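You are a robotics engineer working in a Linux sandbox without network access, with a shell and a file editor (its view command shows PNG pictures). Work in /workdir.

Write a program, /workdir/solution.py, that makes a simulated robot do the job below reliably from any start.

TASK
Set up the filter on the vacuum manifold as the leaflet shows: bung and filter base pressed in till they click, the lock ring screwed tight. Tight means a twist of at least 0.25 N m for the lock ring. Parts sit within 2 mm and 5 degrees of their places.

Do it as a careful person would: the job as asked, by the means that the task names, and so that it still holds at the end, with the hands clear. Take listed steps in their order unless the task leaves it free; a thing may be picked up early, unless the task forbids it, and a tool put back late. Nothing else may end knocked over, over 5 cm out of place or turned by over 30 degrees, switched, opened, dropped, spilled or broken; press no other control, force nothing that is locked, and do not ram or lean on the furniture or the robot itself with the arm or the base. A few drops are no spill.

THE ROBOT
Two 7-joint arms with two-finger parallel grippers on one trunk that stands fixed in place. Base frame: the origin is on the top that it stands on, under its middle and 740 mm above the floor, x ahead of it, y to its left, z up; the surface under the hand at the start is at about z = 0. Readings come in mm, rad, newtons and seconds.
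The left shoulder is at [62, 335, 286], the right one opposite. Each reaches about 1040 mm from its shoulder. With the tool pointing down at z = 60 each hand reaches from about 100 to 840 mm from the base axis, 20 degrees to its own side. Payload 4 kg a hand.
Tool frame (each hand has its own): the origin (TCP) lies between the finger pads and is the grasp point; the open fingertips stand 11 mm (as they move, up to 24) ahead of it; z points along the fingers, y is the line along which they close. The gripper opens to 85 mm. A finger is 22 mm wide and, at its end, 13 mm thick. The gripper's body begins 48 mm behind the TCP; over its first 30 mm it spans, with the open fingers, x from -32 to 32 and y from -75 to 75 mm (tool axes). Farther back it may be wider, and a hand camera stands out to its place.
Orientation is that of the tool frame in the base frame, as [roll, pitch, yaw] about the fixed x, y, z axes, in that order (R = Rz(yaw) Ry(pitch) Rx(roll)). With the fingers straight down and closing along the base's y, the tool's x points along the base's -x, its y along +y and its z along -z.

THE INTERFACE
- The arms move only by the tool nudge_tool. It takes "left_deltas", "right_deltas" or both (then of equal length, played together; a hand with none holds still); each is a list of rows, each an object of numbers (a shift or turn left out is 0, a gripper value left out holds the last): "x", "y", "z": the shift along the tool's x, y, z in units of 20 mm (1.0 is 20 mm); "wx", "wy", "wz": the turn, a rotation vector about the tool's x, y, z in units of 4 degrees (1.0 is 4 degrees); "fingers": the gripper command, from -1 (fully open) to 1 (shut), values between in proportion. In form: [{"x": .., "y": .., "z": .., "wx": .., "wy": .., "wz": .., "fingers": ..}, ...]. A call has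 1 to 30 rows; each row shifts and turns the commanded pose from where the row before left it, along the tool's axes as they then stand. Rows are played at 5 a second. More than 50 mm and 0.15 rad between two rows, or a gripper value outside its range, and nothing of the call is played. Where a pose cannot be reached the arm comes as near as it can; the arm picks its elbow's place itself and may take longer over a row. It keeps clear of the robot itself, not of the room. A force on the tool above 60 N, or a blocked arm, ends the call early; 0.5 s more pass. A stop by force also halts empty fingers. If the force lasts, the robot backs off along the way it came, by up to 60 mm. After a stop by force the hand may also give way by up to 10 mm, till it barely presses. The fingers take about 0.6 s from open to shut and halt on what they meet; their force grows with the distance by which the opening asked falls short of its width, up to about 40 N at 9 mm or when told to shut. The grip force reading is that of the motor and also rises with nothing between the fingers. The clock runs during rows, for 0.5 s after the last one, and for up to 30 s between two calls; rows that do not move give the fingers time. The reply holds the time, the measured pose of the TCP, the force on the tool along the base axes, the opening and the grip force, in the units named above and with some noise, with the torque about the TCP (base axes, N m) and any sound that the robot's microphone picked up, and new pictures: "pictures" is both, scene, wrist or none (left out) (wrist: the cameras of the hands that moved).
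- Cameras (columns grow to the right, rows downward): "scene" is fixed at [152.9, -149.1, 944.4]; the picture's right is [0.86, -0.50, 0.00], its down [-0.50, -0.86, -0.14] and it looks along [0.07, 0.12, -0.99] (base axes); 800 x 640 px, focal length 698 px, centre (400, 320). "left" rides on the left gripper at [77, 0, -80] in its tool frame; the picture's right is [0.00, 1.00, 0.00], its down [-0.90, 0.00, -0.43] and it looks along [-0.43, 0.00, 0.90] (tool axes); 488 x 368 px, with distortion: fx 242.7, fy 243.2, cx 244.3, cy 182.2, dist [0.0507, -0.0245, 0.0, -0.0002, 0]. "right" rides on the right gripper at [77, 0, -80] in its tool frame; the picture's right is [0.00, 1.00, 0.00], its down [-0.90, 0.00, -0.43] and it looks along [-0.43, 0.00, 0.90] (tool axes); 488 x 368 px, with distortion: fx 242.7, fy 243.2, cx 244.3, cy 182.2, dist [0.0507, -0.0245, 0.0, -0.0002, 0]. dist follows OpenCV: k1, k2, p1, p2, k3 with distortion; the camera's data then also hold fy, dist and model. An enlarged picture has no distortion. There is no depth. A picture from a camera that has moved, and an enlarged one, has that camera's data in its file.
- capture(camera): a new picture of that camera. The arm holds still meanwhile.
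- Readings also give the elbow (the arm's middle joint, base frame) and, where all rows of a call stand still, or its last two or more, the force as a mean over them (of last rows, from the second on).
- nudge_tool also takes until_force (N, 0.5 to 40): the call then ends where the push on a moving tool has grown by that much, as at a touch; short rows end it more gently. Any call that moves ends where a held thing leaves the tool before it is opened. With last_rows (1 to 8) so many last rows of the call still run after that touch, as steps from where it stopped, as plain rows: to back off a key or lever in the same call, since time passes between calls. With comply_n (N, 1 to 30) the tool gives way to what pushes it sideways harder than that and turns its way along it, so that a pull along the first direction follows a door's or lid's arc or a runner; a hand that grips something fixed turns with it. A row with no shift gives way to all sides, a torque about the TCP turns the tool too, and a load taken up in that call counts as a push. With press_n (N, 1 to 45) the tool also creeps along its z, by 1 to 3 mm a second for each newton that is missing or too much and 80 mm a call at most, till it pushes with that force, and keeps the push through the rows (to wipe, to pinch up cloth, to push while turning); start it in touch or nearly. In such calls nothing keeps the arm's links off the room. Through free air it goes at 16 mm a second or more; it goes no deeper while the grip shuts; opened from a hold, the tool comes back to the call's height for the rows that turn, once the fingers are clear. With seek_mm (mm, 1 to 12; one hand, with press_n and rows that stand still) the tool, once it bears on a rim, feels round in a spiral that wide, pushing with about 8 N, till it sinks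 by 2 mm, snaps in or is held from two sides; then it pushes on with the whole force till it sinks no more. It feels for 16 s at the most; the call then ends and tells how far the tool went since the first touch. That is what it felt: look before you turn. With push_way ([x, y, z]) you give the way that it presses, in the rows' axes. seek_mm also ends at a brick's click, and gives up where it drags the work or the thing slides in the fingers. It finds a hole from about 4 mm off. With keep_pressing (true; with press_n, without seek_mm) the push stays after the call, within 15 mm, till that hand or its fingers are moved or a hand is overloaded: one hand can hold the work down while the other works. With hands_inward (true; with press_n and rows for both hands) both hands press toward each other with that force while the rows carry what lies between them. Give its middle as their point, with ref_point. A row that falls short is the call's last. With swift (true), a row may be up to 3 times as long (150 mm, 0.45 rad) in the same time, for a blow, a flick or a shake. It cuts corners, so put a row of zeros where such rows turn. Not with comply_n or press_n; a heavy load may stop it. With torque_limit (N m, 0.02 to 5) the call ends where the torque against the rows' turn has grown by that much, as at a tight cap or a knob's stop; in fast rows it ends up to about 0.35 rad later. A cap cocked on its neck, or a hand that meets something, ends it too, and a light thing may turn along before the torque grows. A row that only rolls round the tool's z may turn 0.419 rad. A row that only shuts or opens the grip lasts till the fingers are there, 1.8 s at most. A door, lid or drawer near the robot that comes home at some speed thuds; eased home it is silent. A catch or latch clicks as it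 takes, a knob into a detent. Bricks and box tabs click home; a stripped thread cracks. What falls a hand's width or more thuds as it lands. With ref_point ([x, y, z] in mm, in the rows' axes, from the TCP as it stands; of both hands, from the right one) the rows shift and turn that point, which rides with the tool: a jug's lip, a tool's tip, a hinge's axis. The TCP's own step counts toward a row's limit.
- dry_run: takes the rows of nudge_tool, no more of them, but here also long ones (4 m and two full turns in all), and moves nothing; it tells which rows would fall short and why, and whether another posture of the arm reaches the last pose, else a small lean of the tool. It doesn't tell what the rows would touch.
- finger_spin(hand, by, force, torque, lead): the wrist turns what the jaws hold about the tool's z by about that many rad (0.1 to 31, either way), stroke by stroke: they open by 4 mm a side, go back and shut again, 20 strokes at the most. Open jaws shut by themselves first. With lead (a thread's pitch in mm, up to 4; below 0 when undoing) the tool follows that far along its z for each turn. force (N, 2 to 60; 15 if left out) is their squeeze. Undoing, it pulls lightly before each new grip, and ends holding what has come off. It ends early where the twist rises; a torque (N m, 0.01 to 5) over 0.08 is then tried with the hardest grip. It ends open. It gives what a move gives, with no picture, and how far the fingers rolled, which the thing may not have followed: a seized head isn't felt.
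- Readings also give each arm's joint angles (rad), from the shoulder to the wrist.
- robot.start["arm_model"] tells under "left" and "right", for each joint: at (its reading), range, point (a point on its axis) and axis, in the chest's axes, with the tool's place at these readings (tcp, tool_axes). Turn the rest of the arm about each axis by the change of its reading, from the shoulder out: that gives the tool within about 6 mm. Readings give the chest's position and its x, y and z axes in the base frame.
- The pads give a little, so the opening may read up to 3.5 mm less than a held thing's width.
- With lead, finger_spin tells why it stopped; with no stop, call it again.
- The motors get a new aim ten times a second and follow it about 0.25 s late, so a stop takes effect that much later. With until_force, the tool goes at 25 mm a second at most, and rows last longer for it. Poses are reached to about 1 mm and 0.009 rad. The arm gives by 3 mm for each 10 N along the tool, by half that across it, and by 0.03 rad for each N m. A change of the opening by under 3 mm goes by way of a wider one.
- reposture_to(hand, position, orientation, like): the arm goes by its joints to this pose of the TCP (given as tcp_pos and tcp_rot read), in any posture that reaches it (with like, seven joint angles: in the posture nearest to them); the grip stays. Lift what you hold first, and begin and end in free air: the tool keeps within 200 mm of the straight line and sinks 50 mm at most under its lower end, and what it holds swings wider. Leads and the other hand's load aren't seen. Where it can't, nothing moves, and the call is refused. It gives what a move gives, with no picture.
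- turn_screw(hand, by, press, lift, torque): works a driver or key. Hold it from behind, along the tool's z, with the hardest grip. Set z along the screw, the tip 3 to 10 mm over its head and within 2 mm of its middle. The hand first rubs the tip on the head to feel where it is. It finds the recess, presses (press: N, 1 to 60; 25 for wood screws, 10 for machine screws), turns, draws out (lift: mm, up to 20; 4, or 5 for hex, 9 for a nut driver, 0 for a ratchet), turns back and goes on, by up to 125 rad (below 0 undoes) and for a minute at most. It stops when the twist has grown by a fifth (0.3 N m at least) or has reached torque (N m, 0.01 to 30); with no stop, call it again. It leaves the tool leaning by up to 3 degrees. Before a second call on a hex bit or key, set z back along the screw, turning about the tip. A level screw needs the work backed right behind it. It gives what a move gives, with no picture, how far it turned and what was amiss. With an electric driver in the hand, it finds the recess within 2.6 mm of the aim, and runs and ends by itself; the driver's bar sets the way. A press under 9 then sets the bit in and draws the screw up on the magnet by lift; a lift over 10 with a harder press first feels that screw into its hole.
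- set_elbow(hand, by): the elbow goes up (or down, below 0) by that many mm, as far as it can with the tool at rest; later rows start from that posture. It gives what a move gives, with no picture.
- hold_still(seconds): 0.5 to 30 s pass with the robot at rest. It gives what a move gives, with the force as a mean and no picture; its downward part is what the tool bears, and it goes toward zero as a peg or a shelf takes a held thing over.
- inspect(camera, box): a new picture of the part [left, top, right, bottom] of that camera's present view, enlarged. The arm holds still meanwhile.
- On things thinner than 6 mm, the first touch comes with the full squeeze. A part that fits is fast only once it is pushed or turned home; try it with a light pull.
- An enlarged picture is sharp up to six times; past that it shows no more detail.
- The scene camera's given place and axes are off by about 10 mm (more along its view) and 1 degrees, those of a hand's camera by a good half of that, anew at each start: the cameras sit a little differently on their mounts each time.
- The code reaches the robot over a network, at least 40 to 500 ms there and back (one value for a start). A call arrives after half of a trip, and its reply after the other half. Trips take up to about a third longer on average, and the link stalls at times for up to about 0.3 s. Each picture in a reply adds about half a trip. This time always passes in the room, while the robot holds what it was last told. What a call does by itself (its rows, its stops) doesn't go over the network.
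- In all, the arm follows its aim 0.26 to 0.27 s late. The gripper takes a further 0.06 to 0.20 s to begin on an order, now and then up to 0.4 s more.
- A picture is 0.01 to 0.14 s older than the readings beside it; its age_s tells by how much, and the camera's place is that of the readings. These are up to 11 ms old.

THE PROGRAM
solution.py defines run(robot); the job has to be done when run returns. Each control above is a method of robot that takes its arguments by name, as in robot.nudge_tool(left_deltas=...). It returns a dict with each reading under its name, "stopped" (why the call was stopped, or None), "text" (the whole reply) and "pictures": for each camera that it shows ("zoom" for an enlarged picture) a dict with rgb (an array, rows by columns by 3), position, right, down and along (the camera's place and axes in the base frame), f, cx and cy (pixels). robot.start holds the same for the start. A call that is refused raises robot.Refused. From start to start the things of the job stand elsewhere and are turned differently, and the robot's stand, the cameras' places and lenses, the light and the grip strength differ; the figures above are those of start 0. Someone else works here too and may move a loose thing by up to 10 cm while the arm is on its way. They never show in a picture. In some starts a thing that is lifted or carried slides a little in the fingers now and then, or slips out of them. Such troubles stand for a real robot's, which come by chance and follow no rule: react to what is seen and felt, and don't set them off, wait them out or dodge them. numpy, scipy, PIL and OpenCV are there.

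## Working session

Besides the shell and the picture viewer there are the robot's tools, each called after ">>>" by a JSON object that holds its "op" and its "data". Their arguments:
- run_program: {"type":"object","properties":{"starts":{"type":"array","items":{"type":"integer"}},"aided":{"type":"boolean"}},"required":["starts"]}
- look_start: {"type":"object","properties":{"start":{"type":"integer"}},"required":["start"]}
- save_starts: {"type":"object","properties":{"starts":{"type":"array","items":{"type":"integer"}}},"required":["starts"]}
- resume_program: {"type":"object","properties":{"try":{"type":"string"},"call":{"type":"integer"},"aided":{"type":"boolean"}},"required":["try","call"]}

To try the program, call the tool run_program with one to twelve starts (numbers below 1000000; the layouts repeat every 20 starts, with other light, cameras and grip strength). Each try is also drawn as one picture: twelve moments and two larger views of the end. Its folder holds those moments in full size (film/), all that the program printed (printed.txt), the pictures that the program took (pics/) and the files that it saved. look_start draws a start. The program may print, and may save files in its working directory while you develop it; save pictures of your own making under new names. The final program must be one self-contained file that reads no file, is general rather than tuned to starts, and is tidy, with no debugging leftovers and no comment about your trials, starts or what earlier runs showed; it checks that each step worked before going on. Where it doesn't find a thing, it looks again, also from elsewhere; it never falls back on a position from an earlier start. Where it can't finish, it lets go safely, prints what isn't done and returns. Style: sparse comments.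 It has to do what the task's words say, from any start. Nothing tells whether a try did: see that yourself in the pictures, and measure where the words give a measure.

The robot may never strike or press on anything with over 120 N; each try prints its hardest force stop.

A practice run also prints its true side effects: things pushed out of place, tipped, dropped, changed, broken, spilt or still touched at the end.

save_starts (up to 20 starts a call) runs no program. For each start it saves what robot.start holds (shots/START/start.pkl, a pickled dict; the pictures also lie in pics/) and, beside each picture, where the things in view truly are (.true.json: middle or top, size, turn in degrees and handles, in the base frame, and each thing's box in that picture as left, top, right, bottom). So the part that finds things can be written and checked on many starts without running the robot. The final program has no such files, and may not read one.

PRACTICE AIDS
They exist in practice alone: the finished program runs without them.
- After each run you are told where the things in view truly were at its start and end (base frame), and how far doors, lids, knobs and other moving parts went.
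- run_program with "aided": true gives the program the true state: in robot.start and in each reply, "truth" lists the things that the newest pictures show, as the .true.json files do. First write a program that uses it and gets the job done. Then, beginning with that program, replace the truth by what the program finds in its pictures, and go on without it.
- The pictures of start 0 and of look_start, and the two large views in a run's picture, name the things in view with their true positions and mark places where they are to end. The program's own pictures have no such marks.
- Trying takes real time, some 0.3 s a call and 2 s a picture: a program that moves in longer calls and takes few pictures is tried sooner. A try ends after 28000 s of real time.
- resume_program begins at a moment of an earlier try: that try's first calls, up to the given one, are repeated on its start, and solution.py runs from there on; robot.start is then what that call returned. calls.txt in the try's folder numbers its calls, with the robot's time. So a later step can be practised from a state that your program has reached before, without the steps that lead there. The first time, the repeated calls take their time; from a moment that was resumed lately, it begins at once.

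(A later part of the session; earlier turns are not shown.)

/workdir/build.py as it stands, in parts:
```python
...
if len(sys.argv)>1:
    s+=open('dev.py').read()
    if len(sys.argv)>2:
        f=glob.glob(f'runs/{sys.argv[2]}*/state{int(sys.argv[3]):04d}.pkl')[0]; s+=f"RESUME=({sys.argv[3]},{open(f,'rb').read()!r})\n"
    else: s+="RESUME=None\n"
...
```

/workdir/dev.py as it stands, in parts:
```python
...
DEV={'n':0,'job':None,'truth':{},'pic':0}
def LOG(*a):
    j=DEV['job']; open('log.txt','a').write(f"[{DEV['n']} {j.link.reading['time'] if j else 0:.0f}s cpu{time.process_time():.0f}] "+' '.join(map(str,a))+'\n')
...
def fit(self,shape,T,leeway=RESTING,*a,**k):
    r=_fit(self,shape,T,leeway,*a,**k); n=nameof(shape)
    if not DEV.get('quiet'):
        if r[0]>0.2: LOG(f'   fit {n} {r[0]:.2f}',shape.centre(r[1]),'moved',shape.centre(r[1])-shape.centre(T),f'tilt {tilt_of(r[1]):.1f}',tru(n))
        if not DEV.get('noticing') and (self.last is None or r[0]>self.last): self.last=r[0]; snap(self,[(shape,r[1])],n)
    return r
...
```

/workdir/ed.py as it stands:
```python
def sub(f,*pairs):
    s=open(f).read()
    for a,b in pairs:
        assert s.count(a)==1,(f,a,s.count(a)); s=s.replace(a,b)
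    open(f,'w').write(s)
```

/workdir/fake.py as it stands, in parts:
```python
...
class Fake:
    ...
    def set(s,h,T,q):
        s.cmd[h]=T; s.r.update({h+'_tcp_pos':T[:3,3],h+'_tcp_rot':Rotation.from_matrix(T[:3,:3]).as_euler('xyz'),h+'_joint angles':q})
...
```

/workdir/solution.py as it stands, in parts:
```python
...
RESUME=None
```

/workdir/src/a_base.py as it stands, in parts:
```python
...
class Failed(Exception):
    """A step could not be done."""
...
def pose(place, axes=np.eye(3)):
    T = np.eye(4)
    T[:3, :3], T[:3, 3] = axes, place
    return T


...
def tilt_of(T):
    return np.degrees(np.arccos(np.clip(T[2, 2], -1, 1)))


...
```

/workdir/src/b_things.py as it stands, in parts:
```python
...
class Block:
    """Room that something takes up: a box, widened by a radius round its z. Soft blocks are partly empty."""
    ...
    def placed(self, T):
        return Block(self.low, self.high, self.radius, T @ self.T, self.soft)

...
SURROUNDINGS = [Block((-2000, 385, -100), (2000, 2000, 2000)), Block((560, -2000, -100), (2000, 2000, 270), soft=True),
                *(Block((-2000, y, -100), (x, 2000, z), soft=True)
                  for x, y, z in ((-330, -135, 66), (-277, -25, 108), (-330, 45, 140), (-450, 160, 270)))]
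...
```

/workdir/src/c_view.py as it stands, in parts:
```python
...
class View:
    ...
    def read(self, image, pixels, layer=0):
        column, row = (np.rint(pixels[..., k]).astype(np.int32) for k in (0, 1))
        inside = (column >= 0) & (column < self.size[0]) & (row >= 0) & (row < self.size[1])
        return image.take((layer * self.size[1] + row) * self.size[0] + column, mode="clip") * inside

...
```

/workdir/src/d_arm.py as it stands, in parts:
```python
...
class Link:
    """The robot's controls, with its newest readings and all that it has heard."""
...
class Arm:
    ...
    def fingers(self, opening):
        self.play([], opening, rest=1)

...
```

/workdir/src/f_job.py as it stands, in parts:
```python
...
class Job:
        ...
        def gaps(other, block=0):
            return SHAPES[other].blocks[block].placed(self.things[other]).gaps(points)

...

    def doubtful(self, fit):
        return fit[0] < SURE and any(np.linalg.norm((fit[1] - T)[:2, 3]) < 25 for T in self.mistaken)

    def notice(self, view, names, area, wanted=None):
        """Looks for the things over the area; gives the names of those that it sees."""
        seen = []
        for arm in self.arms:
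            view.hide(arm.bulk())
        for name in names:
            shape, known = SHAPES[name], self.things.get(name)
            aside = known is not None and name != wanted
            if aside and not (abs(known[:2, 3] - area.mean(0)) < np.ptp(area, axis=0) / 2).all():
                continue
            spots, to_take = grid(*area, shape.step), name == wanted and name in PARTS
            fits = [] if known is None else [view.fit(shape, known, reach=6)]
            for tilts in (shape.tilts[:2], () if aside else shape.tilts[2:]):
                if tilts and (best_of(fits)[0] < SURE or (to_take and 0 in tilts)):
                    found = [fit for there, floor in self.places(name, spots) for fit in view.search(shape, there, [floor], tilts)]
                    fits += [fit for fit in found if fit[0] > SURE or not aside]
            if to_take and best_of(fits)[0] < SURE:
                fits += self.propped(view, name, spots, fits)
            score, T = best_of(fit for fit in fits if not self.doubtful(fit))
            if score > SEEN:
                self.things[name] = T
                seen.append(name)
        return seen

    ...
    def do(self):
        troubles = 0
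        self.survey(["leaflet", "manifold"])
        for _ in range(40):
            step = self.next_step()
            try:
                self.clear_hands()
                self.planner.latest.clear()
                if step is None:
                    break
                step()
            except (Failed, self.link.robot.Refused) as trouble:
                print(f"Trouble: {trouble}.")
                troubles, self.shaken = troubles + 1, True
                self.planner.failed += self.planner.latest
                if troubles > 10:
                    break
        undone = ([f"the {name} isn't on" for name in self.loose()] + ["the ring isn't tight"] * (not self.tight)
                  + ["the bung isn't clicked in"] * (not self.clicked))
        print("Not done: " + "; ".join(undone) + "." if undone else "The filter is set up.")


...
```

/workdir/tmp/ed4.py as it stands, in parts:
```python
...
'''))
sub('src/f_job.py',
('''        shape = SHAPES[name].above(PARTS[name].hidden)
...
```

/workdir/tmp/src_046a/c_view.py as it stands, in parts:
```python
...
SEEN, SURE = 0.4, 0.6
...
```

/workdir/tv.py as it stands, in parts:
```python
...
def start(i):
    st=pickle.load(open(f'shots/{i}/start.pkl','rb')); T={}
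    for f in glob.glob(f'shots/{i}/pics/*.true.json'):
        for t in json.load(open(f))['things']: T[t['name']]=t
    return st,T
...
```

View /workdir/tmp/a.png

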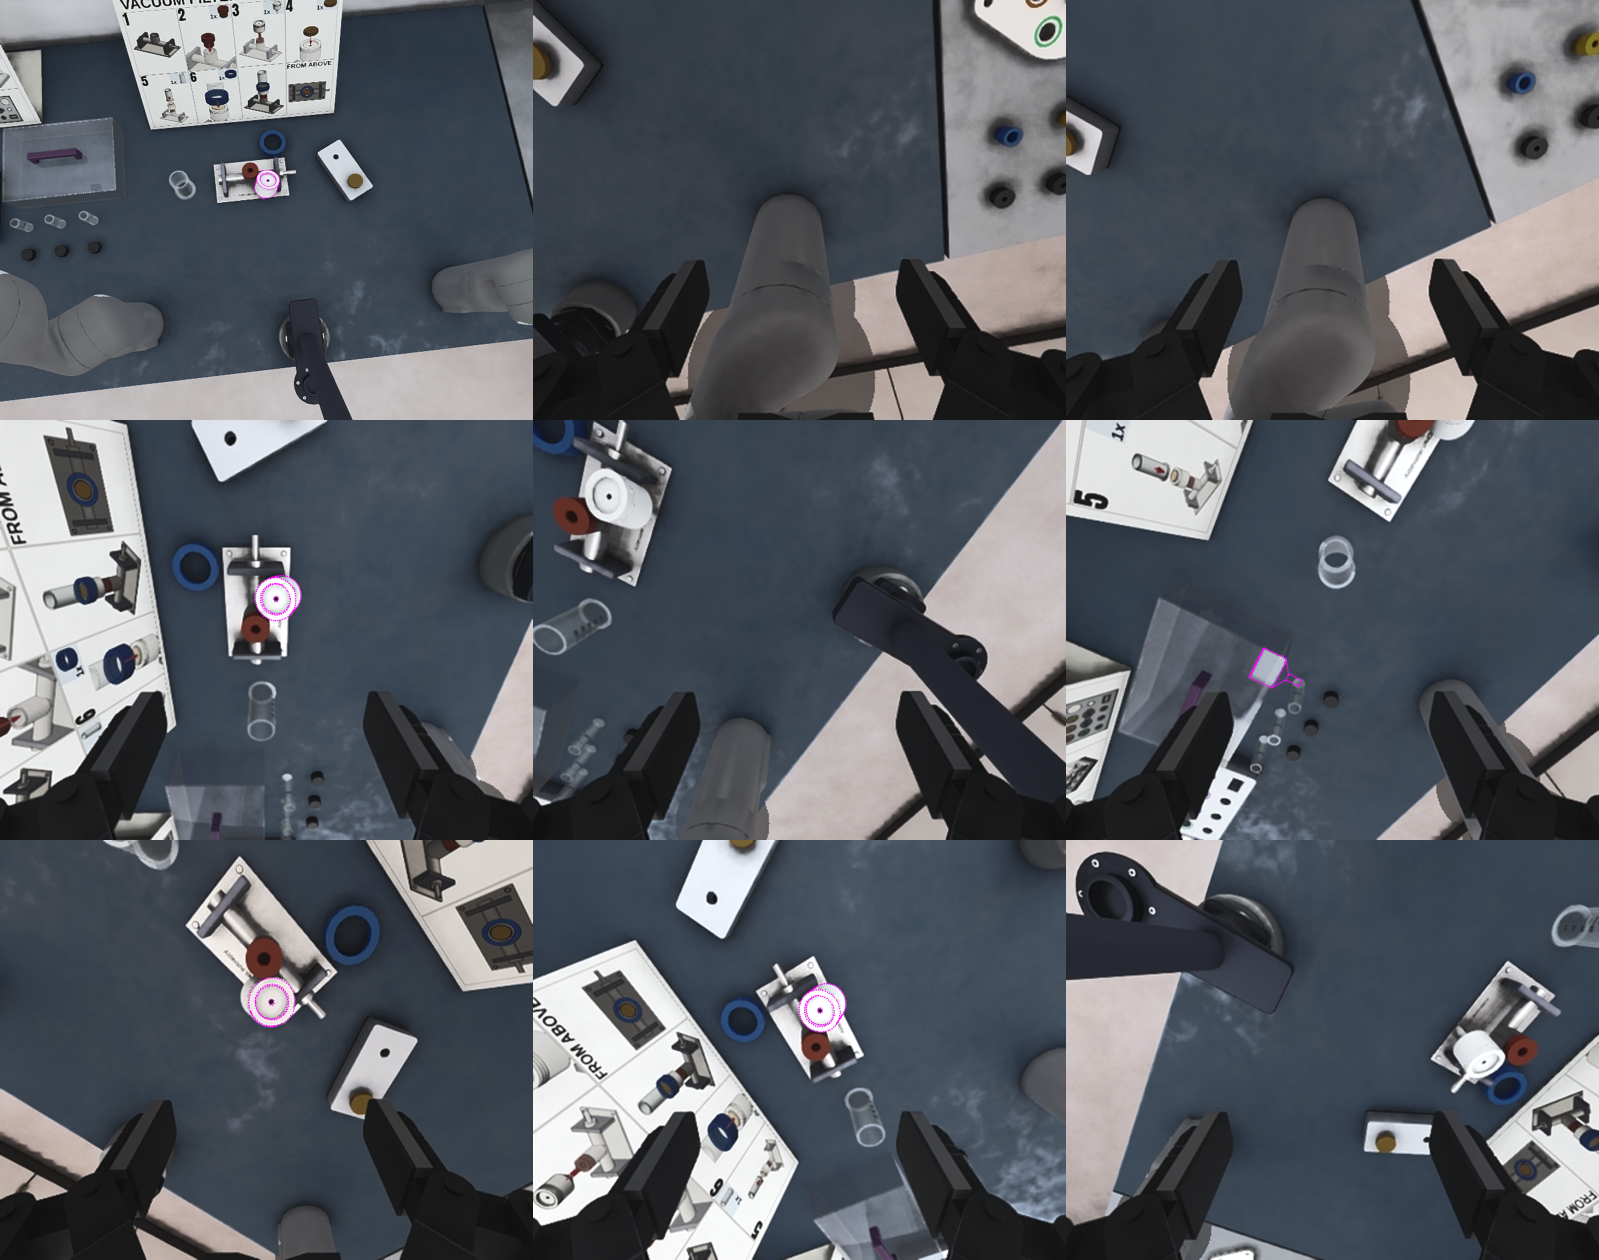

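```bash
cd /workdir && python3 - <<'E'
from ed import sub
sub('src/f_job.py',
('''    def doubtful(self, fit):
        return fit[0] < SURE and any(np.linalg.norm((fit[1] - T)[:2, 3]) < 25 for T in self.mistaken)
''','''    def doubtful(self, score, T):
        """Whether this is a weak fit among other people's things, or where one has misled before."""
        zones = [block.placed(self.things["manifold"]) for block in SURROUNDINGS] if self.axis is not None else []
        zones += [Block((0, 0, -100), (0, 0, 300), 25, pose(old[:3, 3])) for old in self.mistaken]
        return score < SURE and any(zone.gaps(T[None, :3, 3])[0] < 0 for zone in zones)
'''),
("if not self.doubtful(fit))","if not self.doubtful(*fit))"))
sub('build.py',("""    s+=open('dev.py').read()
""","""    s+=open('dev.py').read()
    if 'drop' in sys.argv[1]: s+=open('drop.py').read()
"""))
E
cat > drop.py <<'E'
# ---- drop test
DROP={'done':set(),'arm':None,'rng':None}
_take=Job.take
def take(self,name):
    arm=_take(self,name)
    if DROP['rng'] is None: DROP['rng']=np.random.default_rng(int(abs(np.sum(self.link.robot.start['pictures']['scene']['rgb'],dtype=np.int64)))%100000)
    if name not in DROP['done'] and not RESUME and tilt_of(arm.pose@arm.grip)<45: DROP['done'].add(name); DROP['arm']=arm
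    return arm
Job.take=take
_lc=Link.call
def lc(self,control,**k):
    arm=DROP['arm']; key=f'{arm.side}_deltas' if arm else None
    if control=='nudge_tool' and key in k and len(k[key])>3:
        DROP['arm']=None; rows=k[key]; n=min(int(DROP['rng'].uniform(0.15,1.0)*len(rows)),len(rows)-1)
        rows=[dict(r) for r in rows[:n+3]]; rows[n]['fingers']=float(1-2*(arm.width+12)/85); k[key]=rows
        name,arm.load=arm.load,None; _lc(self,control,**k); arm.fingers(arm.width+12)
        LOG('DROPPED',name,'row',n,'hand',arm.pose[:3,3],'from axis',(arm.pose[:3,3]-DEV['job'].axis)[:2])
        raise Failed(f'the {name} slipped out of the fingers')
    return _lc(self,control,**k)
Link.call=lc
Job.tighten=lambda self:setattr(self,'tight',True)
Job.click_bung=lambda self:setattr(self,'clicked',True)
E
python3 - <<'E'
from ed import sub
sub('/workdir/src/f_job.py',("troubles > 10","troubles > 14"))
E
cat t23.py | head -60; python3 build.py devdrop && OMP_NUM_THREADS=1 timeout 500 python3 t23.py "[(16,'base',(317,42),20,-32,6),(0,'base',None,0,0,0),(5,'base',None,180,0,0),(0,'disc',None,0,0,38)]"
```

```text
from fake import *
# flips: take -> put down -> take -> insert, kinematics only
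def cycle(i,name,spot=None,tilt=None,head=0,floor=0):
    r,j=setup(i); t=time.time()
    for a in j.arms: j.park(a)
    for n in PARTS:
        if n==name: break
        j.things[n]=pose(j.axis+UP*PARTS[n].seat); j.stack.append(n)
    if spot is None: spot=SHAPES[name].centre(j.things[name])[:2]
    else: spot=np.array(spot,float) if len(spot)==2 else carried(j.things['manifold'],np.array(spot,float))[:2]
    j.things[name]=SHAPES[name].resting(spot,head,tilt,floor)
    j.gauge_grip=lambda arm:None; j.sink=lambda *a:0
    M=np.linalg.inv(j.things['manifold']); out=f'{i} {name} {carried(M,np.r_[spot,0])[:2].round()} t{tilt} h{head}: '
    soft=[b.placed(j.things['manifold']) for b in SURROUNDINGS]
    def gap(arm):
        B=arm.balls(arm.read('joint angles'),hand_balls(60),arm.pose); return min((b.gaps(B[:,:3])-B[:,3]).min() for b in soft)
    try:
        for _ in range(4):
            T=j.things[name]; r.width=0
            arm,stops,c,_=j.travel(j.grips(name,T,j.arms),2*SHAPES[name].radius+14,j.touching(name)); arm.move(stops[1:]); out+=f'| {arm.side[0]} grip {desc(stops[1])} c{c:.0f} g{gap(arm):.0f} '
            held=np.linalg.inv(arm.pose)@T; arm.load,arm.width=name,0; arm.grip=pose(held[:3,3]*(1,0,1),turn([0,np.arctan2(held[0,2],held[2,2]),0])); arm.move([shifted(arm.pose,UP*55)])
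            tl=tilt_of(arm.pose@arm.grip)
            if tl<45 or (tl<135 and name=='base' and points_down(holding(arm.pose,arm.grip,j.axis))):
                p=PARTS[name]; homes=[holding(arm.pose,arm.grip,j.axis+UP*(p.seat+p.drop),s) for s in HEADINGS]
                ch=j.travel([Choice(arm,[shifted(G,UP*(p.entry+45)),G]) for G in homes],touching=['port',*j.stack]); arm.move(ch.stops[1:]); out+=f'on {desc(ch.stops[1])} g{gap(arm):.0f} m{arm.margin(arm.read("joint angles")):.2f}'; break
            j.put_down(arm); T=j.things[name]; c=SHAPES[name].centre(T); tl=tilt_of(T)
            j.things[name]=SHAPES[name].resting(c[:2],heading_of(T[:3,2]),min(SHAPES[name].tilts,key=lambda x:abs(x-tl)),0)
            out+=f'down {carried(M,c)[:2].round()} t{tl:.0f} '; j.planner.withdraw(arm); j.park(arm)
    except Failed as e:
        import traceback; out+='FAILED '+' '.join(f'{f.name}:{f.lineno}' for f in traceback.extract_tb(e.__traceback__))+str([(a.pose[:3,3].round(),desc(a.pose),a.read('joint angles')) for a in j.arms])
    print(out,f'{time.time()-t:.0f}s',flush=True)
if __name__=='__main__':
    for c in eval(sys.argv[1]): cycle(*c)
16 base [ 27. -29.] t20 h-32: | l grip h13/t30 c90 g260 on h45/t45 g242 m0.54 8s
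0 base [222. -57.] t0 h0: | l grip h-75/t0 c0 g233 on h-60/t0 g241 m0.83 9s
5 base [102. 111.] t180 h0: | r grip h150/t-30 c0 g118 down [-184.  -33.] t90 | r grip h150/t-30 c0 g63 on h-180/t60 g47 m0.27 54s
0 disc [132.  41.] t0 h0: | l grip h-60/t0 c0 g241 on h-60/t0 g247 m0.86 10s
```

>>> {"op": "run_program", "data": {"starts": [100,101,102,103,104,106,107,108,109,110,111,112], "aided": true}}

```text
start 100: the program ran to its end; ended at 1353 s after 203 calls; force stops 0; side effects: none; picture: runs/046_start100/film.png
truly, at the start (base frame, mm): sintered filter disc middle [395.0, -166.0, 42.0], turned -74.0 degrees; filter funnel middle [373.0, 174.0, 43.0], turned -150.0 degrees; rubber bung middle [423.0, -4.0, 15.0], turned -34.0 degrees; filter base middle [297.0, -256.0, 36.0], turned -77.0 degrees; lock ring middle [220.0, 44.0, 11.0], turned 55.0 degrees; filter leaflet middle [624.0, -30.0, 133.0], turned -90.0 degrees; clear case cover middle [422.0, 365.0, 52.0], turned -90.0 degrees; filter parts stand middle [428.0, -156.0, 19.0], turned -74.0 degrees; test vial middle [295.0, 320.0, 31.0], turned -90.0 degrees; test vial middle [295.0, 390.0, 31.0], turned -90.0 degrees; black vial cap middle [235.0, 320.0, 7.0], turned -90.0 degrees; black vial cap middle [235.0, 390.0, 7.0], turned -90.0 degrees
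truly, at the end (base frame, mm): sintered filter disc middle [395.0, -166.0, 42.0], turned -74.0 degrees; filter funnel middle [373.0, 174.0, 43.0], turned -150.0 degrees; rubber bung middle [350.0, -30.0, 63.0], turned -75.0 degrees; filter base middle [321.0, -168.0, 24.0], turned -27.0 degrees; lock ring middle [220.0, 44.0, 11.0], turned 55.0 degrees; filter parts stand middle [428.0, -156.0, 19.0], turned -74.0 degrees; filter leaflet middle [624.0, -30.0, 133.0], turned -90.0 degrees; clear case cover middle [422.0, 365.0, 52.0], turned -90.0 degrees; test vial middle [295.0, 460.0, 31.0], turned -90.0 degrees; kit leaflet middle [634.0, 640.0, 133.0], turned -90.0 degrees; test kit case middle [350.0, 640.0, 16.0], turned -90.0 degrees; test vial middle [295.0, 390.0, 31.0], turned -90.0 degrees; black vial cap middle [235.0, 460.0, 7.0], turned -90.0 degrees
Trouble: the bung doesn't sit right.
Trouble: the base slipped out of the fingers.
Trouble: the base can't be reached.
Trouble: the base can't be reached.
Trouble: the base can't be reached.
Trouble: the base can't be reached.
Trouble: the base can't be reached.
Trouble: the base isn't where it seemed to be.
Trouble: the base can't be reached.
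Trouble: the base can't be reached.
Trouble: the base can't be reached.
Trouble: the base can't be reached.
Trouble: the base can't be reached.
Trouble: the base can't be reached.
Trouble: the base isn't where it seemed to be.
Not done: the base isn't on; the disc isn't on; the funnel isn't on; the ring isn't on; the ring isn't tight; the bung isn't clicked in.
sounds ['snap', 'thud'] calls 203 pics 64 cpu 1142 time 1352.0

start 101: the program ran to its end; ended at 3441 s after 609 calls; force stops 0; side effects: none; picture: runs/046_start101/film.png
truly, at the start (base frame, mm): sintered filter disc middle [296.0, -148.0, 42.0], turned -85.0 degrees; filter funnel middle [393.0, 241.0, 43.0], turned 103.0 degrees; rubber bung middle [252.0, -29.0, 15.0], turned -166.0 degrees; filter base middle [114.0, 53.0, 36.0], turned -45.0 degrees; lock ring middle [102.0, -47.0, 11.0], turned 85.0 degrees; filter leaflet middle [575.0, -10.0, 133.0], turned -82.0 degrees; filter parts stand middle [331.0, -145.0, 19.0], turned -85.0 degrees; clear case cover middle [422.0, 465.0, 52.0], turned -90.0 degrees; test vial middle [295.0, 420.0, 31.0], turned -90.0 degrees; black vial cap middle [235.0, 420.0, 7.0], turned -90.0 degrees; test vial middle [295.0, 490.0, 31.0], turned -90.0 degrees
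truly, at the end (base frame, mm): sintered filter disc middle [350.0, 70.0, 126.0], turned 147.0 degrees; filter funnel middle [457.0, 133.0, 46.0], turned 125.0 degrees; rubber bung middle [350.0, 70.0, 63.0], turned 73.0 degrees; filter base middle [350.0, 70.0, 90.0], turned 14.0 degrees; lock ring middle [368.0, -291.0, 11.0], turned 149.0 degrees; clear case cover middle [422.0, 465.0, 52.0], turned -90.0 degrees; kit leaflet middle [634.0, 740.0, 133.0], turned -90.0 degrees; test vial middle [295.0, 420.0, 31.0], turned -90.0 degrees; test vial middle [295.0, 490.0, 31.0], turned -90.0 degrees; test vial middle [295.0, 560.0, 31.0], turned -90.0 degrees; filter parts stand middle [331.0, -145.0, 19.0], turned -85.0 degrees; black vial cap middle [235.0, 420.0, 7.0], turned -90.0 degrees; black vial cap middle [235.0, 490.0, 7.0], turned -90.0 degrees; black vial cap middle [235.0, 560.0, 7.0], turned -90.0 degrees
Trouble: the bung doesn't sit right.
Trouble: the base doesn't sit right.
Trouble: the disc doesn't sit right.
Trouble: the ring slipped out of the fingers.
Trouble: the disc slipped out of the fingers.
Trouble: the funnel doesn't sit right.
Trouble: the funnel can't be reached.
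Trouble: the funnel is nowhere to be seen.
Trouble: the funnel is nowhere to be seen.
Trouble: the funnel can't be reached.
Trouble: the funnel is nowhere to be seen.
Trouble: the funnel is nowhere to be seen.
Trouble: the funnel isn't where it seemed to be.
Trouble: the left hand didn't get there.
Trouble: the funnel is nowhere to be seen.
Not done: the funnel isn't on; the ring isn't on; the ring isn't tight; the bung isn't clicked in.
sounds ['snap', 'snap', 'pop', 'thud', 'thud'] calls 609 pics 172 cpu 2885 time 3440.7

start 102: the program ran to its end; ended at 1342 s after 383 calls; force stops 0; side effects: none; picture: runs/046_start102/film.png
truly, at the start (base frame, mm): sintered filter disc middle [386.0, -180.0, 42.0], turned -81.0 degrees; filter funnel middle [267.0, 166.0, 43.0], turned 159.0 degrees; rubber bung middle [251.0, -12.0, 15.0], turned -44.0 degrees; filter base middle [270.0, -150.0, 36.0], turned -17.0 degrees; lock ring middle [176.0, 73.0, 11.0], turned 98.0 degrees; filter parts stand middle [420.0, -175.0, 19.0], turned -81.0 degrees; filter leaflet middle [612.0, -15.0, 133.0], turned -91.0 degrees; clear case cover middle [422.0, 365.0, 52.0], turned -90.0 degrees; test vial middle [295.0, 320.0, 31.0], turned -90.0 degrees; test vial middle [295.0, 390.0, 31.0], turned -90.0 degrees; black vial cap middle [235.0, 320.0, 7.0], turned -90.0 degrees; black vial cap middle [235.0, 390.0, 7.0], turned -90.0 degrees; test vial middle [295.0, 460.0, 31.0], turned -90.0 degrees
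truly, at the end (base frame, mm): sintered filter disc middle [350.0, -31.0, 126.0], turned 134.0 degrees; filter funnel middle [350.0, -31.0, 169.0], turned -147.0 degrees; rubber bung middle [350.0, -31.0, 63.0], turned -30.0 degrees; filter base middle [350.0, -31.0, 90.0], turned -4.0 degrees; lock ring middle [350.0, -31.0, 135.0], turned -72.0 degrees; clear case cover middle [422.0, 365.0, 52.0], turned -90.0 degrees; test vial middle [295.0, 460.0, 31.0], turned -90.0 degrees; test kit case middle [350.0, 640.0, 16.0], turned -90.0 degrees; kit leaflet middle [634.0, 640.0, 133.0], turned -90.0 degrees; test vial middle [295.0, 390.0, 31.0], turned -90.0 degrees; black vial cap middle [235.0, 460.0, 7.0], turned -90.0 degrees
Trouble: the bung doesn't sit right.
Trouble: the base doesn't sit right.
Trouble: the disc slipped out of the fingers.
Trouble: the disc slipped out of the fingers.
Trouble: the funnel slipped out of the fingers.
Trouble: the funnel slipped out of the fingers.
Trouble: the ring doesn't sit right.
Trouble: the ring slipped out of the fingers.
The filter is set up.
sounds ['thud', 'snap', 'snap', 'pop', 'thud', 'thud', 'thud', 'thud'] calls 383 pics 74 cpu 829 time 1342.0

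start 103: the program ran to its end; ended at 3389 s after 585 calls; force stops 0; side effects: none; picture: runs/046_start103/film.png
truly, at the start (base frame, mm): sintered filter disc middle [314.0, -91.0, 42.0], turned -85.0 degrees; filter funnel middle [329.0, 183.0, 43.0], turned -1.0 degrees; rubber bung middle [278.0, 80.0, 15.0], turned 133.0 degrees; filter base middle [276.0, -209.0, 36.0], turned -103.0 degrees; lock ring middle [176.0, 92.0, 11.0], turned 127.0 degrees; filter leaflet middle [583.0, 88.0, 133.0], turned -92.0 degrees; filter parts stand middle [349.0, -88.0, 19.0], turned -85.0 degrees; clear case cover middle [422.0, 465.0, 52.0], turned -90.0 degrees; test vial middle [295.0, 420.0, 31.0], turned -90.0 degrees; black vial cap middle [235.0, 420.0, 7.0], turned -90.0 degrees; test vial middle [295.0, 490.0, 31.0], turned -90.0 degrees; black vial cap middle [235.0, 490.0, 7.0], turned -90.0 degrees
truly, at the end (base frame, mm): sintered filter disc middle [350.0, 70.0, 126.0], turned -59.0 degrees; filter funnel middle [266.0, 150.0, 22.0], turned 55.0 degrees; rubber bung middle [350.0, 70.0, 63.0], turned 70.0 degrees; filter base middle [350.0, 70.0, 90.0], turned -86.0 degrees; lock ring middle [176.0, 92.0, 11.0], turned 127.0 degrees; filter parts stand middle [349.0, -88.0, 19.0], turned -85.0 degrees; filter leaflet middle [583.0, 88.0, 133.0], turned -92.0 degrees; test vial middle [295.0, 420.0, 31.0], turned -90.0 degrees; black vial cap middle [235.0, 420.0, 7.0], turned -90.0 degrees; clear case cover middle [422.0, 465.0, 52.0], turned -90.0 degrees; test vial middle [295.0, 490.0, 31.0], turned -90.0 degrees
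Trouble: the bung doesn't sit right.
Trouble: the bung slipped out of the fingers.
Trouble: the bung slipped out of the fingers.
Trouble: the base doesn't sit right.
Trouble: the disc doesn't sit right.
Trouble: the funnel doesn't sit right.
Trouble: the funnel can't be reached.
Trouble: the funnel is nowhere to be seen.
Trouble: the funnel can't be reached.
Trouble: the funnel is nowhere to be seen.
Trouble: the funnel is nowhere to be seen.
Trouble: the funnel isn't where it seemed to be.
Trouble: the funnel can't be reached.
Trouble: the funnel is nowhere to be seen.
Trouble: the left hand didn't get there.
Not done: the funnel isn't on; the ring isn't on; the ring isn't tight; the bung isn't clicked in.
sounds ['thud', 'snap', 'snap', 'pop', 'thud'] calls 585 pics 173 cpu 2904 time 3389.1

start 104: the program ran to its end; ended at 1886 s after 429 calls; force stops 0; side effects: none; picture: runs/046_start104/film.png
truly, at the start (base frame, mm): sintered filter disc middle [283.0, -17.0, 42.0], turned -79.0 degrees; filter funnel middle [122.0, 208.0, 43.0], turned 115.0 degrees; rubber bung middle [384.0, 95.0, 15.0], turned 115.0 degrees; filter base middle [398.0, 166.0, 36.0], turned 26.0 degrees; lock ring middle [374.0, -167.0, 11.0], turned -151.0 degrees; filter parts stand middle [317.0, -10.0, 19.0], turned -79.0 degrees; filter leaflet middle [563.0, 139.0, 133.0], turned -92.0 degrees; clear case cover middle [372.0, 515.0, 52.0], turned -90.0 degrees
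truly, at the end (base frame, mm): sintered filter disc middle [283.0, -17.0, 42.0], turned -79.0 degrees; filter funnel middle [122.0, 208.0, 43.0], turned 115.0 degrees; rubber bung middle [102.0, -12.0, 16.0], turned 129.0 degrees; filter base middle [398.0, 166.0, 36.0], turned 26.0 degrees; lock ring middle [374.0, -167.0, 11.0], turned -151.0 degrees; test vial middle [245.0, 470.0, 31.0], turned -90.0 degrees; filter parts stand middle [317.0, -10.0, 19.0], turned -79.0 degrees; test vial middle [245.0, 540.0, 31.0], turned -90.0 degrees; black vial cap middle [185.0, 540.0, 7.0], turned -90.0 degrees; clear case cover middle [372.0, 515.0, 52.0], turned -90.0 degrees
Trouble: the bung doesn't sit right.
Trouble: the bung can't be reached.
Trouble: the bung is nowhere to be seen.
Trouble: the bung can't be reached.
Trouble: the bung is nowhere to be seen.
Trouble: the bung can't be reached.
Trouble: the bung is nowhere to be seen.
Trouble: the bung can't be reached.
Trouble: the bung is nowhere to be seen.
Trouble: the bung is nowhere to be seen.
Trouble: the bung can't be reached.
Trouble: the bung is nowhere to be seen.
Trouble: the bung can't be reached.
Trouble: the right hand didn't get there.
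Trouble: the left hand didn't get there.
Not done: the bung isn't on; the base isn't on; the disc isn't on; the funnel isn't on; the ring isn't on; the ring isn't tight; the bung isn't clicked in.
sounds [] calls 429 pics 154 cpu 848 time 1886.1

start 106: the program ran to its end; ended at 1703 s after 428 calls; force stops 0; side effects: none; picture: runs/046_start106/film.png
truly, at the start (base frame, mm): sintered filter disc middle [203.0, -233.0, 42.0], turned -72.0 degrees; filter funnel middle [54.0, 109.0, 43.0], turned -128.0 degrees; rubber bung middle [262.0, 192.0, 15.0], turned -25.0 degrees; filter base middle [347.0, -103.0, 36.0], turned 136.0 degrees; lock ring middle [346.0, 44.0, 11.0], turned 25.0 degrees; filter leaflet middle [514.0, 8.0, 133.0], turned -89.0 degrees; filter parts stand middle [236.0, -222.0, 19.0], turned -72.0 degrees; clear case cover middle [322.0, 365.0, 52.0], turned -90.0 degrees; test vial middle [195.0, 320.0, 31.0], turned -90.0 degrees; test vial middle [195.0, 390.0, 31.0], turned -90.0 degrees
truly, at the end (base frame, mm): sintered filter disc middle [250.0, -29.0, 126.0], turned 145.0 degrees; filter funnel middle [250.0, -29.0, 169.0], turned -143.0 degrees; rubber bung middle [249.0, -30.0, 63.0], turned 117.0 degrees; filter base middle [249.0, -30.0, 90.0], turned 134.0 degrees; lock ring middle [249.0, -30.0, 135.0], turned -10.0 degrees; clear case cover middle [322.0, 365.0, 52.0], turned -90.0 degrees; test vial middle [195.0, 320.0, 31.0], turned -90.0 degrees; test vial middle [195.0, 390.0, 31.0], turned -90.0 degrees
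Trouble: the bung doesn't sit right.
Trouble: the base doesn't sit right.
Trouble: the disc doesn't sit right.
Trouble: the ring doesn't sit right.
Trouble: the ring is nowhere to be seen.
Trouble: the ring is nowhere to be seen.
Trouble: the ring isn't where it seemed to be.
Trouble: the ring can't be reached.
Trouble: the ring isn't where it seemed to be.
The filter is set up.
sounds ['snap', 'thud', 'snap', 'pop'] calls 428 pics 104 cpu 1007 time 1702.9

start 107: the program ran to its end; ended at 7198 s after 3617 calls; force stops 0; side effects: mf holder is still touched; picture: runs/046_start107/film.png
truly, at the start (base frame, mm): sintered filter disc middle [297.0, -131.0, 42.0], turned -96.0 degrees; filter funnel middle [257.0, 187.0, 43.0], turned -166.0 degrees; rubber bung middle [212.0, 5.0, 15.0], turned 126.0 degrees; filter base middle [287.0, 65.0, 36.0], turned 90.0 degrees; lock ring middle [463.0, -56.0, 11.0], turned 102.0 degrees; clear case cover middle [422.0, 465.0, 52.0], turned -90.0 degrees; filter parts stand middle [331.0, -135.0, 19.0], turned -96.0 degrees; test vial middle [295.0, 420.0, 31.0], turned -90.0 degrees; filter leaflet middle [620.0, 22.0, 133.0], turned -92.0 degrees; test vial middle [295.0, 490.0, 31.0], turned -90.0 degrees; black vial cap middle [235.0, 420.0, 7.0], turned -90.0 degrees; test vial middle [295.0, 560.0, 31.0], turned -90.0 degrees; black vial cap middle [235.0, 490.0, 7.0], turned -90.0 degrees; black vial cap middle [235.0, 560.0, 7.0], turned -90.0 degrees
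truly, at the end (base frame, mm): sintered filter disc middle [297.0, -131.0, 42.0], turned -96.0 degrees; filter funnel middle [257.0, 187.0, 43.0], turned -166.0 degrees; rubber bung middle [351.0, 69.0, 128.0], turned 177.0 degrees; filter base middle [351.0, 69.0, 155.0], turned 161.0 degrees; lock ring middle [463.0, -56.0, 11.0], turned 102.0 degrees; filter parts stand middle [331.0, -135.0, 19.0], turned -96.0 degrees; filter leaflet middle [620.0, 22.0, 133.0], turned -92.0 degrees; test vial middle [295.0, 420.0, 31.0], turned -90.0 degrees; black vial cap middle [235.0, 420.0, 7.0], turned -90.0 degrees; clear case cover middle [422.0, 465.0, 52.0], turned -90.0 degrees
Trouble: the bung doesn't sit right.
Trouble: the base doesn't sit right.
Trouble: the base doesn't go on.
Trouble: the base doesn't go on.
Trouble: the base doesn't go on.
Trouble: the base doesn't go on.
Trouble: the base doesn't go on.
Trouble: the base doesn't go on.
Trouble: the base doesn't go on.
Trouble: the base doesn't go on.
Trouble: the base doesn't go on.
Trouble: the base doesn't go on.
Trouble: the base slipped out of the fingers.
Trouble: the base doesn't go on.
Trouble: the base doesn't go on.
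Not done: the base isn't on; the disc isn't on; the funnel isn't on; the ring isn't on; the ring isn't tight; the bung isn't clicked in.
sounds ['snap', 'snap', 'pop'] calls 3617 pics 118 cpu 881 time 7198.0

start 108: the program ran to its end; ended at 1434 s after 427 calls; force stops 0; side effects: none; picture: runs/046_start108/film.png
truly, at the start (base frame, mm): sintered filter disc middle [346.0, -113.0, 42.0], turned -84.0 degrees; filter funnel middle [438.0, 57.0, 43.0], turned 30.0 degrees; rubber bung middle [318.0, 202.0, 15.0], turned -88.0 degrees; filter base middle [289.0, 52.0, 36.0], turned -161.0 degrees; lock ring middle [220.0, -96.0, 11.0], turned -178.0 degrees; filter parts stand middle [381.0, -110.0, 19.0], turned -84.0 degrees; filter leaflet middle [598.0, -28.0, 133.0], turned -85.0 degrees; clear case cover middle [422.0, 465.0, 52.0], turned -90.0 degrees; test vial middle [295.0, 420.0, 31.0], turned -90.0 degrees
truly, at the end (base frame, mm): sintered filter disc middle [350.0, 70.0, 126.0], turned 50.0 degrees; filter funnel middle [350.0, 70.0, 169.0], turned 33.0 degrees; rubber bung middle [350.0, 70.0, 63.0], turned -132.0 degrees; filter base middle [350.0, 70.0, 90.0], turned 156.0 degrees; lock ring middle [350.0, 70.0, 135.0], turned 172.0 degrees; clear case cover middle [422.0, 465.0, 52.0], turned -90.0 degrees; test kit case middle [350.0, 740.0, 16.0], turned -90.0 degrees; kit leaflet middle [634.0, 740.0, 133.0], turned -90.0 degrees
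Trouble: the bung doesn't sit right.
Trouble: the disc slipped out of the fingers.
Trouble: the disc doesn't sit right.
Trouble: the ring doesn't sit right.
Trouble: the ring slipped out of the fingers.
Trouble: the funnel has left its place.
The filter is set up.
sounds ['thud', 'snap', 'snap', 'pop', 'thud', 'thud'] calls 427 pics 88 cpu 864 time 1433.8

start 109: the program ran to its end; ended at 1197 s after 375 calls; force stops 0; side effects: none; picture: runs/046_start109/film.png
truly, at the start (base frame, mm): sintered filter disc middle [250.0, -189.0, 42.0], turned -91.0 degrees; filter funnel middle [336.0, 193.0, 43.0], turned -136.0 degrees; rubber bung middle [251.0, 93.0, 15.0], turned -174.0 degrees; filter base middle [405.0, -132.0, 36.0], turned -23.0 degrees; lock ring middle [200.0, -28.0, 11.0], turned 100.0 degrees; filter leaflet middle [563.0, -111.0, 133.0], turned -91.0 degrees; filter parts stand middle [285.0, -190.0, 19.0], turned -91.0 degrees; test vial middle [295.0, 320.0, 31.0], turned -90.0 degrees; clear case cover middle [422.0, 365.0, 52.0], turned -90.0 degrees; black vial cap middle [235.0, 320.0, 7.0], turned -90.0 degrees
truly, at the end (base frame, mm): sintered filter disc middle [351.0, -31.0, 126.0], turned 113.0 degrees; filter funnel middle [350.0, -30.0, 169.0], turned -154.0 degrees; rubber bung middle [350.0, -30.0, 63.0], turned 71.0 degrees; filter base middle [350.0, -30.0, 90.0], turned -20.0 degrees; lock ring middle [350.0, -30.0, 135.0], turned 176.0 degrees; clear case cover middle [422.0, 365.0, 52.0], turned -90.0 degrees; test vial middle [295.0, 460.0, 31.0], turned -90.0 degrees; test kit case middle [350.0, 640.0, 16.0], turned -90.0 degrees; kit leaflet middle [634.0, 640.0, 133.0], turned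 -90.0 degrees; test vial middle [295.0, 390.0, 31.0], turned -90.0 degrees; black vial cap middle [235.0, 460.0, 7.0], turned -90.0 degrees
Trouble: the bung doesn't sit right.
Trouble: the base doesn't sit right.
Trouble: the disc doesn't sit right.
Trouble: the ring slipped out of the fingers.
The filter is set up.
sounds ['snap', 'thud', 'snap', 'pop', 'thud', 'thud'] calls 375 pics 69 cpu 664 time 1197.4

start 110: the program ran to its end; ended at 2456 s after 342 calls; force stops 0; side effects: mf holder on the floor; picture: runs/046_start110/film.png
truly, at the start (base frame, mm): sintered filter disc middle [330.0, -152.0, 42.0], turned -65.0 degrees; filter funnel middle [417.0, 234.0, 43.0], turned 11.0 degrees; rubber bung middle [216.0, -15.0, 15.0], turned -179.0 degrees; filter base middle [292.0, 195.0, 36.0], turned 98.0 degrees; lock ring middle [448.0, 51.0, 11.0], turned -169.0 degrees; clear case cover middle [422.0, 465.0, 52.0], turned -90.0 degrees; filter parts stand middle [361.0, -137.0, 19.0], turned -65.0 degrees; test vial middle [295.0, 420.0, 31.0], turned -90.0 degrees; filter leaflet middle [605.0, 80.0, 133.0], turned -91.0 degrees; test vial middle [295.0, 490.0, 31.0], turned -90.0 degrees; test vial middle [295.0, 560.0, 31.0], turned -90.0 degrees; black vial cap middle [235.0, 420.0, 7.0], turned -90.0 degrees; black vial cap middle [235.0, 490.0, 7.0], turned -90.0 degrees
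truly, at the end (base frame, mm): sintered filter disc middle [330.0, -152.0, 42.0], turned -65.0 degrees; filter funnel middle [417.0, 234.0, 43.0], turned 11.0 degrees; rubber bung middle [350.0, 70.0, 63.0], turned -139.0 degrees; lock ring middle [448.0, 51.0, 11.0], turned -169.0 degrees; filter parts stand middle [361.0, -137.0, 19.0], turned -65.0 degrees; filter leaflet middle [605.0, 80.0, 133.0], turned -91.0 degrees; test vial middle [295.0, 420.0, 31.0], turned -90.0 degrees; clear case cover middle [422.0, 465.0, 52.0], turned -90.0 degrees
Trouble: the bung doesn't sit right.
Trouble: the bung is nowhere to be seen.
Trouble: the left arm met something.
Trouble: the bung isn't where it seemed to be.
Trouble: the bung can't be reached.
Trouble: the bung is nowhere to be seen.
Trouble: the base doesn't sit right.
Trouble: the base can't be reached.
Trouble: the base isn't where it seemed to be.
Trouble: the base isn't where it seemed to be.
Trouble: the base isn't where it seemed to be.
Trouble: the base isn't where it seemed to be.
Trouble: the base isn't where it seemed to be.
Trouble: the base isn't where it seemed to be.
Trouble: the base isn't where it seemed to be.
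Not done: the base isn't on; the disc isn't on; the funnel isn't on; the ring isn't on; the ring isn't tight; the bung isn't clicked in.
sounds ['snap', 'thud', 'thud', 'thud'] calls 342 pics 127 cpu 2276 time 2455.9

start 111: the program ran to its end; ended at 7757 s after 4014 calls; force stops 0; side effects: mf holder is still touched; picture: runs/046_start111/film.png
truly, at the start (base frame, mm): sintered filter disc middle [350.0, -192.0, 42.0], turned -109.0 degrees; filter funnel middle [465.0, -71.0, 43.0], turned -48.0 degrees; rubber bung middle [208.0, 186.0, 15.0], turned -18.0 degrees; filter base middle [390.0, 145.0, 36.0], turned -19.0 degrees; lock ring middle [158.0, -81.0, 11.0], turned -4.0 degrees; filter leaflet middle [625.0, -31.0, 133.0], turned -91.0 degrees; clear case cover middle [422.0, 365.0, 52.0], turned -90.0 degrees; filter parts stand middle [384.0, -203.0, 19.0], turned -109.0 degrees; test vial middle [295.0, 320.0, 31.0], turned -90.0 degrees; test vial middle [295.0, 390.0, 31.0], turned -90.0 degrees; black vial cap middle [235.0, 320.0, 7.0], turned -90.0 degrees; black vial cap middle [235.0, 390.0, 7.0], turned -90.0 degrees; test vial middle [295.0, 460.0, 31.0], turned -90.0 degrees
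truly, at the end (base frame, mm): sintered filter disc middle [350.0, -192.0, 42.0], turned -109.0 degrees; filter funnel middle [465.0, -71.0, 43.0], turned -48.0 degrees; rubber bung middle [350.0, -31.0, 129.0], turned 97.0 degrees; filter base middle [350.0, -31.0, 156.0], turned 142.0 degrees; lock ring middle [158.0, -81.0, 11.0], turned -4.0 degrees; filter parts stand middle [384.0, -203.0, 19.0], turned -109.0 degrees; filter leaflet middle [625.0, -31.0, 133.0], turned -91.0 degrees; test vial middle [295.0, 320.0, 31.0], turned -90.0 degrees; clear case cover middle [422.0, 365.0, 52.0], turned -90.0 degrees; test vial middle [295.0, 460.0, 31.0], turned -90.0 degrees; test kit case middle [350.0, 640.0, 16.0], turned -90.0 degrees; kit leaflet middle [634.0, 640.0, 133.0], turned -90.0 degrees; black vial cap middle [235.0, 320.0, 7.0], turned -90.0 degrees; test vial middle [295.0, 390.0, 31.0], turned -90.0 degrees; black vial cap middle [235.0, 460.0, 7.0], turned -90.0 degrees
Trouble: the bung slipped out of the fingers.
Trouble: the base doesn't sit right.
Trouble: the base doesn't go on.
Trouble: the base doesn't go on.
Trouble: the base doesn't go on.
Trouble: the base doesn't go on.
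Trouble: the base doesn't go on.
Trouble: the base doesn't go on.
Trouble: the base doesn't go on.
Trouble: the base doesn't go on.
Trouble: the base doesn't go on.
Trouble: the base doesn't go on.
Trouble: the base doesn't go on.
Trouble: the base doesn't go on.
Trouble: the base doesn't go on.
Not done: the base isn't on; the disc isn't on; the funnel isn't on; the ring isn't on; the ring isn't tight; the bung isn't clicked in.
sounds ['snap', 'snap', 'pop'] calls 4014 pics 115 cpu 763 time 7757.1

start 112: the program ran to its end; ended at 2934 s after 698 calls; force stops 0; side effects: none; picture: runs/046_start112/film.png
truly, at the start (base frame, mm): sintered filter disc middle [391.0, -160.0, 42.0], turned -83.0 degrees; filter funnel middle [448.0, -32.0, 43.0], turned 25.0 degrees; rubber bung middle [408.0, 184.0, 15.0], turned -110.0 degrees; filter base middle [171.0, -47.0, 36.0], turned 72.0 degrees; lock ring middle [273.0, -203.0, 11.0], turned 168.0 degrees; filter leaflet middle [623.0, -71.0, 133.0], turned -90.0 degrees; filter parts stand middle [426.0, -156.0, 19.0], turned -83.0 degrees; clear case cover middle [422.0, 365.0, 52.0], turned -90.0 degrees; test vial middle [295.0, 320.0, 31.0], turned -90.0 degrees; test vial middle [295.0, 390.0, 31.0], turned -90.0 degrees; black vial cap middle [235.0, 320.0, 7.0], turned -90.0 degrees
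truly, at the end (base frame, mm): sintered filter disc middle [511.0, -175.0, 16.0], turned 22.0 degrees; filter funnel middle [448.0, -32.0, 43.0], turned 25.0 degrees; rubber bung middle [350.0, -29.0, 63.0], turned -91.0 degrees; filter base middle [350.0, -29.0, 90.0], turned 104.0 degrees; lock ring middle [273.0, -203.0, 11.0], turned 168.0 degrees; kit leaflet middle [634.0, 640.0, 133.0], turned -90.0 degrees; clear case cover middle [422.0, 365.0, 52.0], turned -90.0 degrees; test vial middle [295.0, 460.0, 31.0], turned -90.0 degrees; test vial middle [295.0, 390.0, 31.0], turned -90.0 degrees; test kit case middle [350.0, 640.0, 16.0], turned -90.0 degrees; test vial middle [295.0, 320.0, 31.0], turned -90.0 degrees; filter parts stand middle [426.0, -156.0, 19.0], turned -83.0 degrees; black vial cap middle [235.0, 460.0, 7.0], turned -90.0 degrees; black vial cap middle [235.0, 390.0, 7.0], turned -90.0 degrees
Trouble: the bung doesn't sit right.
Trouble: the base doesn't sit right.
Trouble: the disc doesn't sit right.
Trouble: the disc is nowhere to be seen.
Trouble: the disc is nowhere to be seen.
Trouble: the disc is nowhere to be seen.
Trouble: the disc can't be reached.
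Trouble: the disc is nowhere to be seen.
Trouble: the disc is nowhere to be seen.
Trouble: the disc can't be reached.
Trouble: the disc is nowhere to be seen.
Trouble: the disc isn't where it seemed to be.
Trouble: the disc is nowhere to be seen.
Trouble: the disc is nowhere to be seen.
Trouble: the disc is nowhere to be seen.
Not done: the disc isn't on; the funnel isn't on; the ring isn't on; the ring isn't tight; the bung isn't clicked in.
sounds ['snap', 'snap', 'pop'] calls 698 pics 216 cpu 1239 time 2933.1
```

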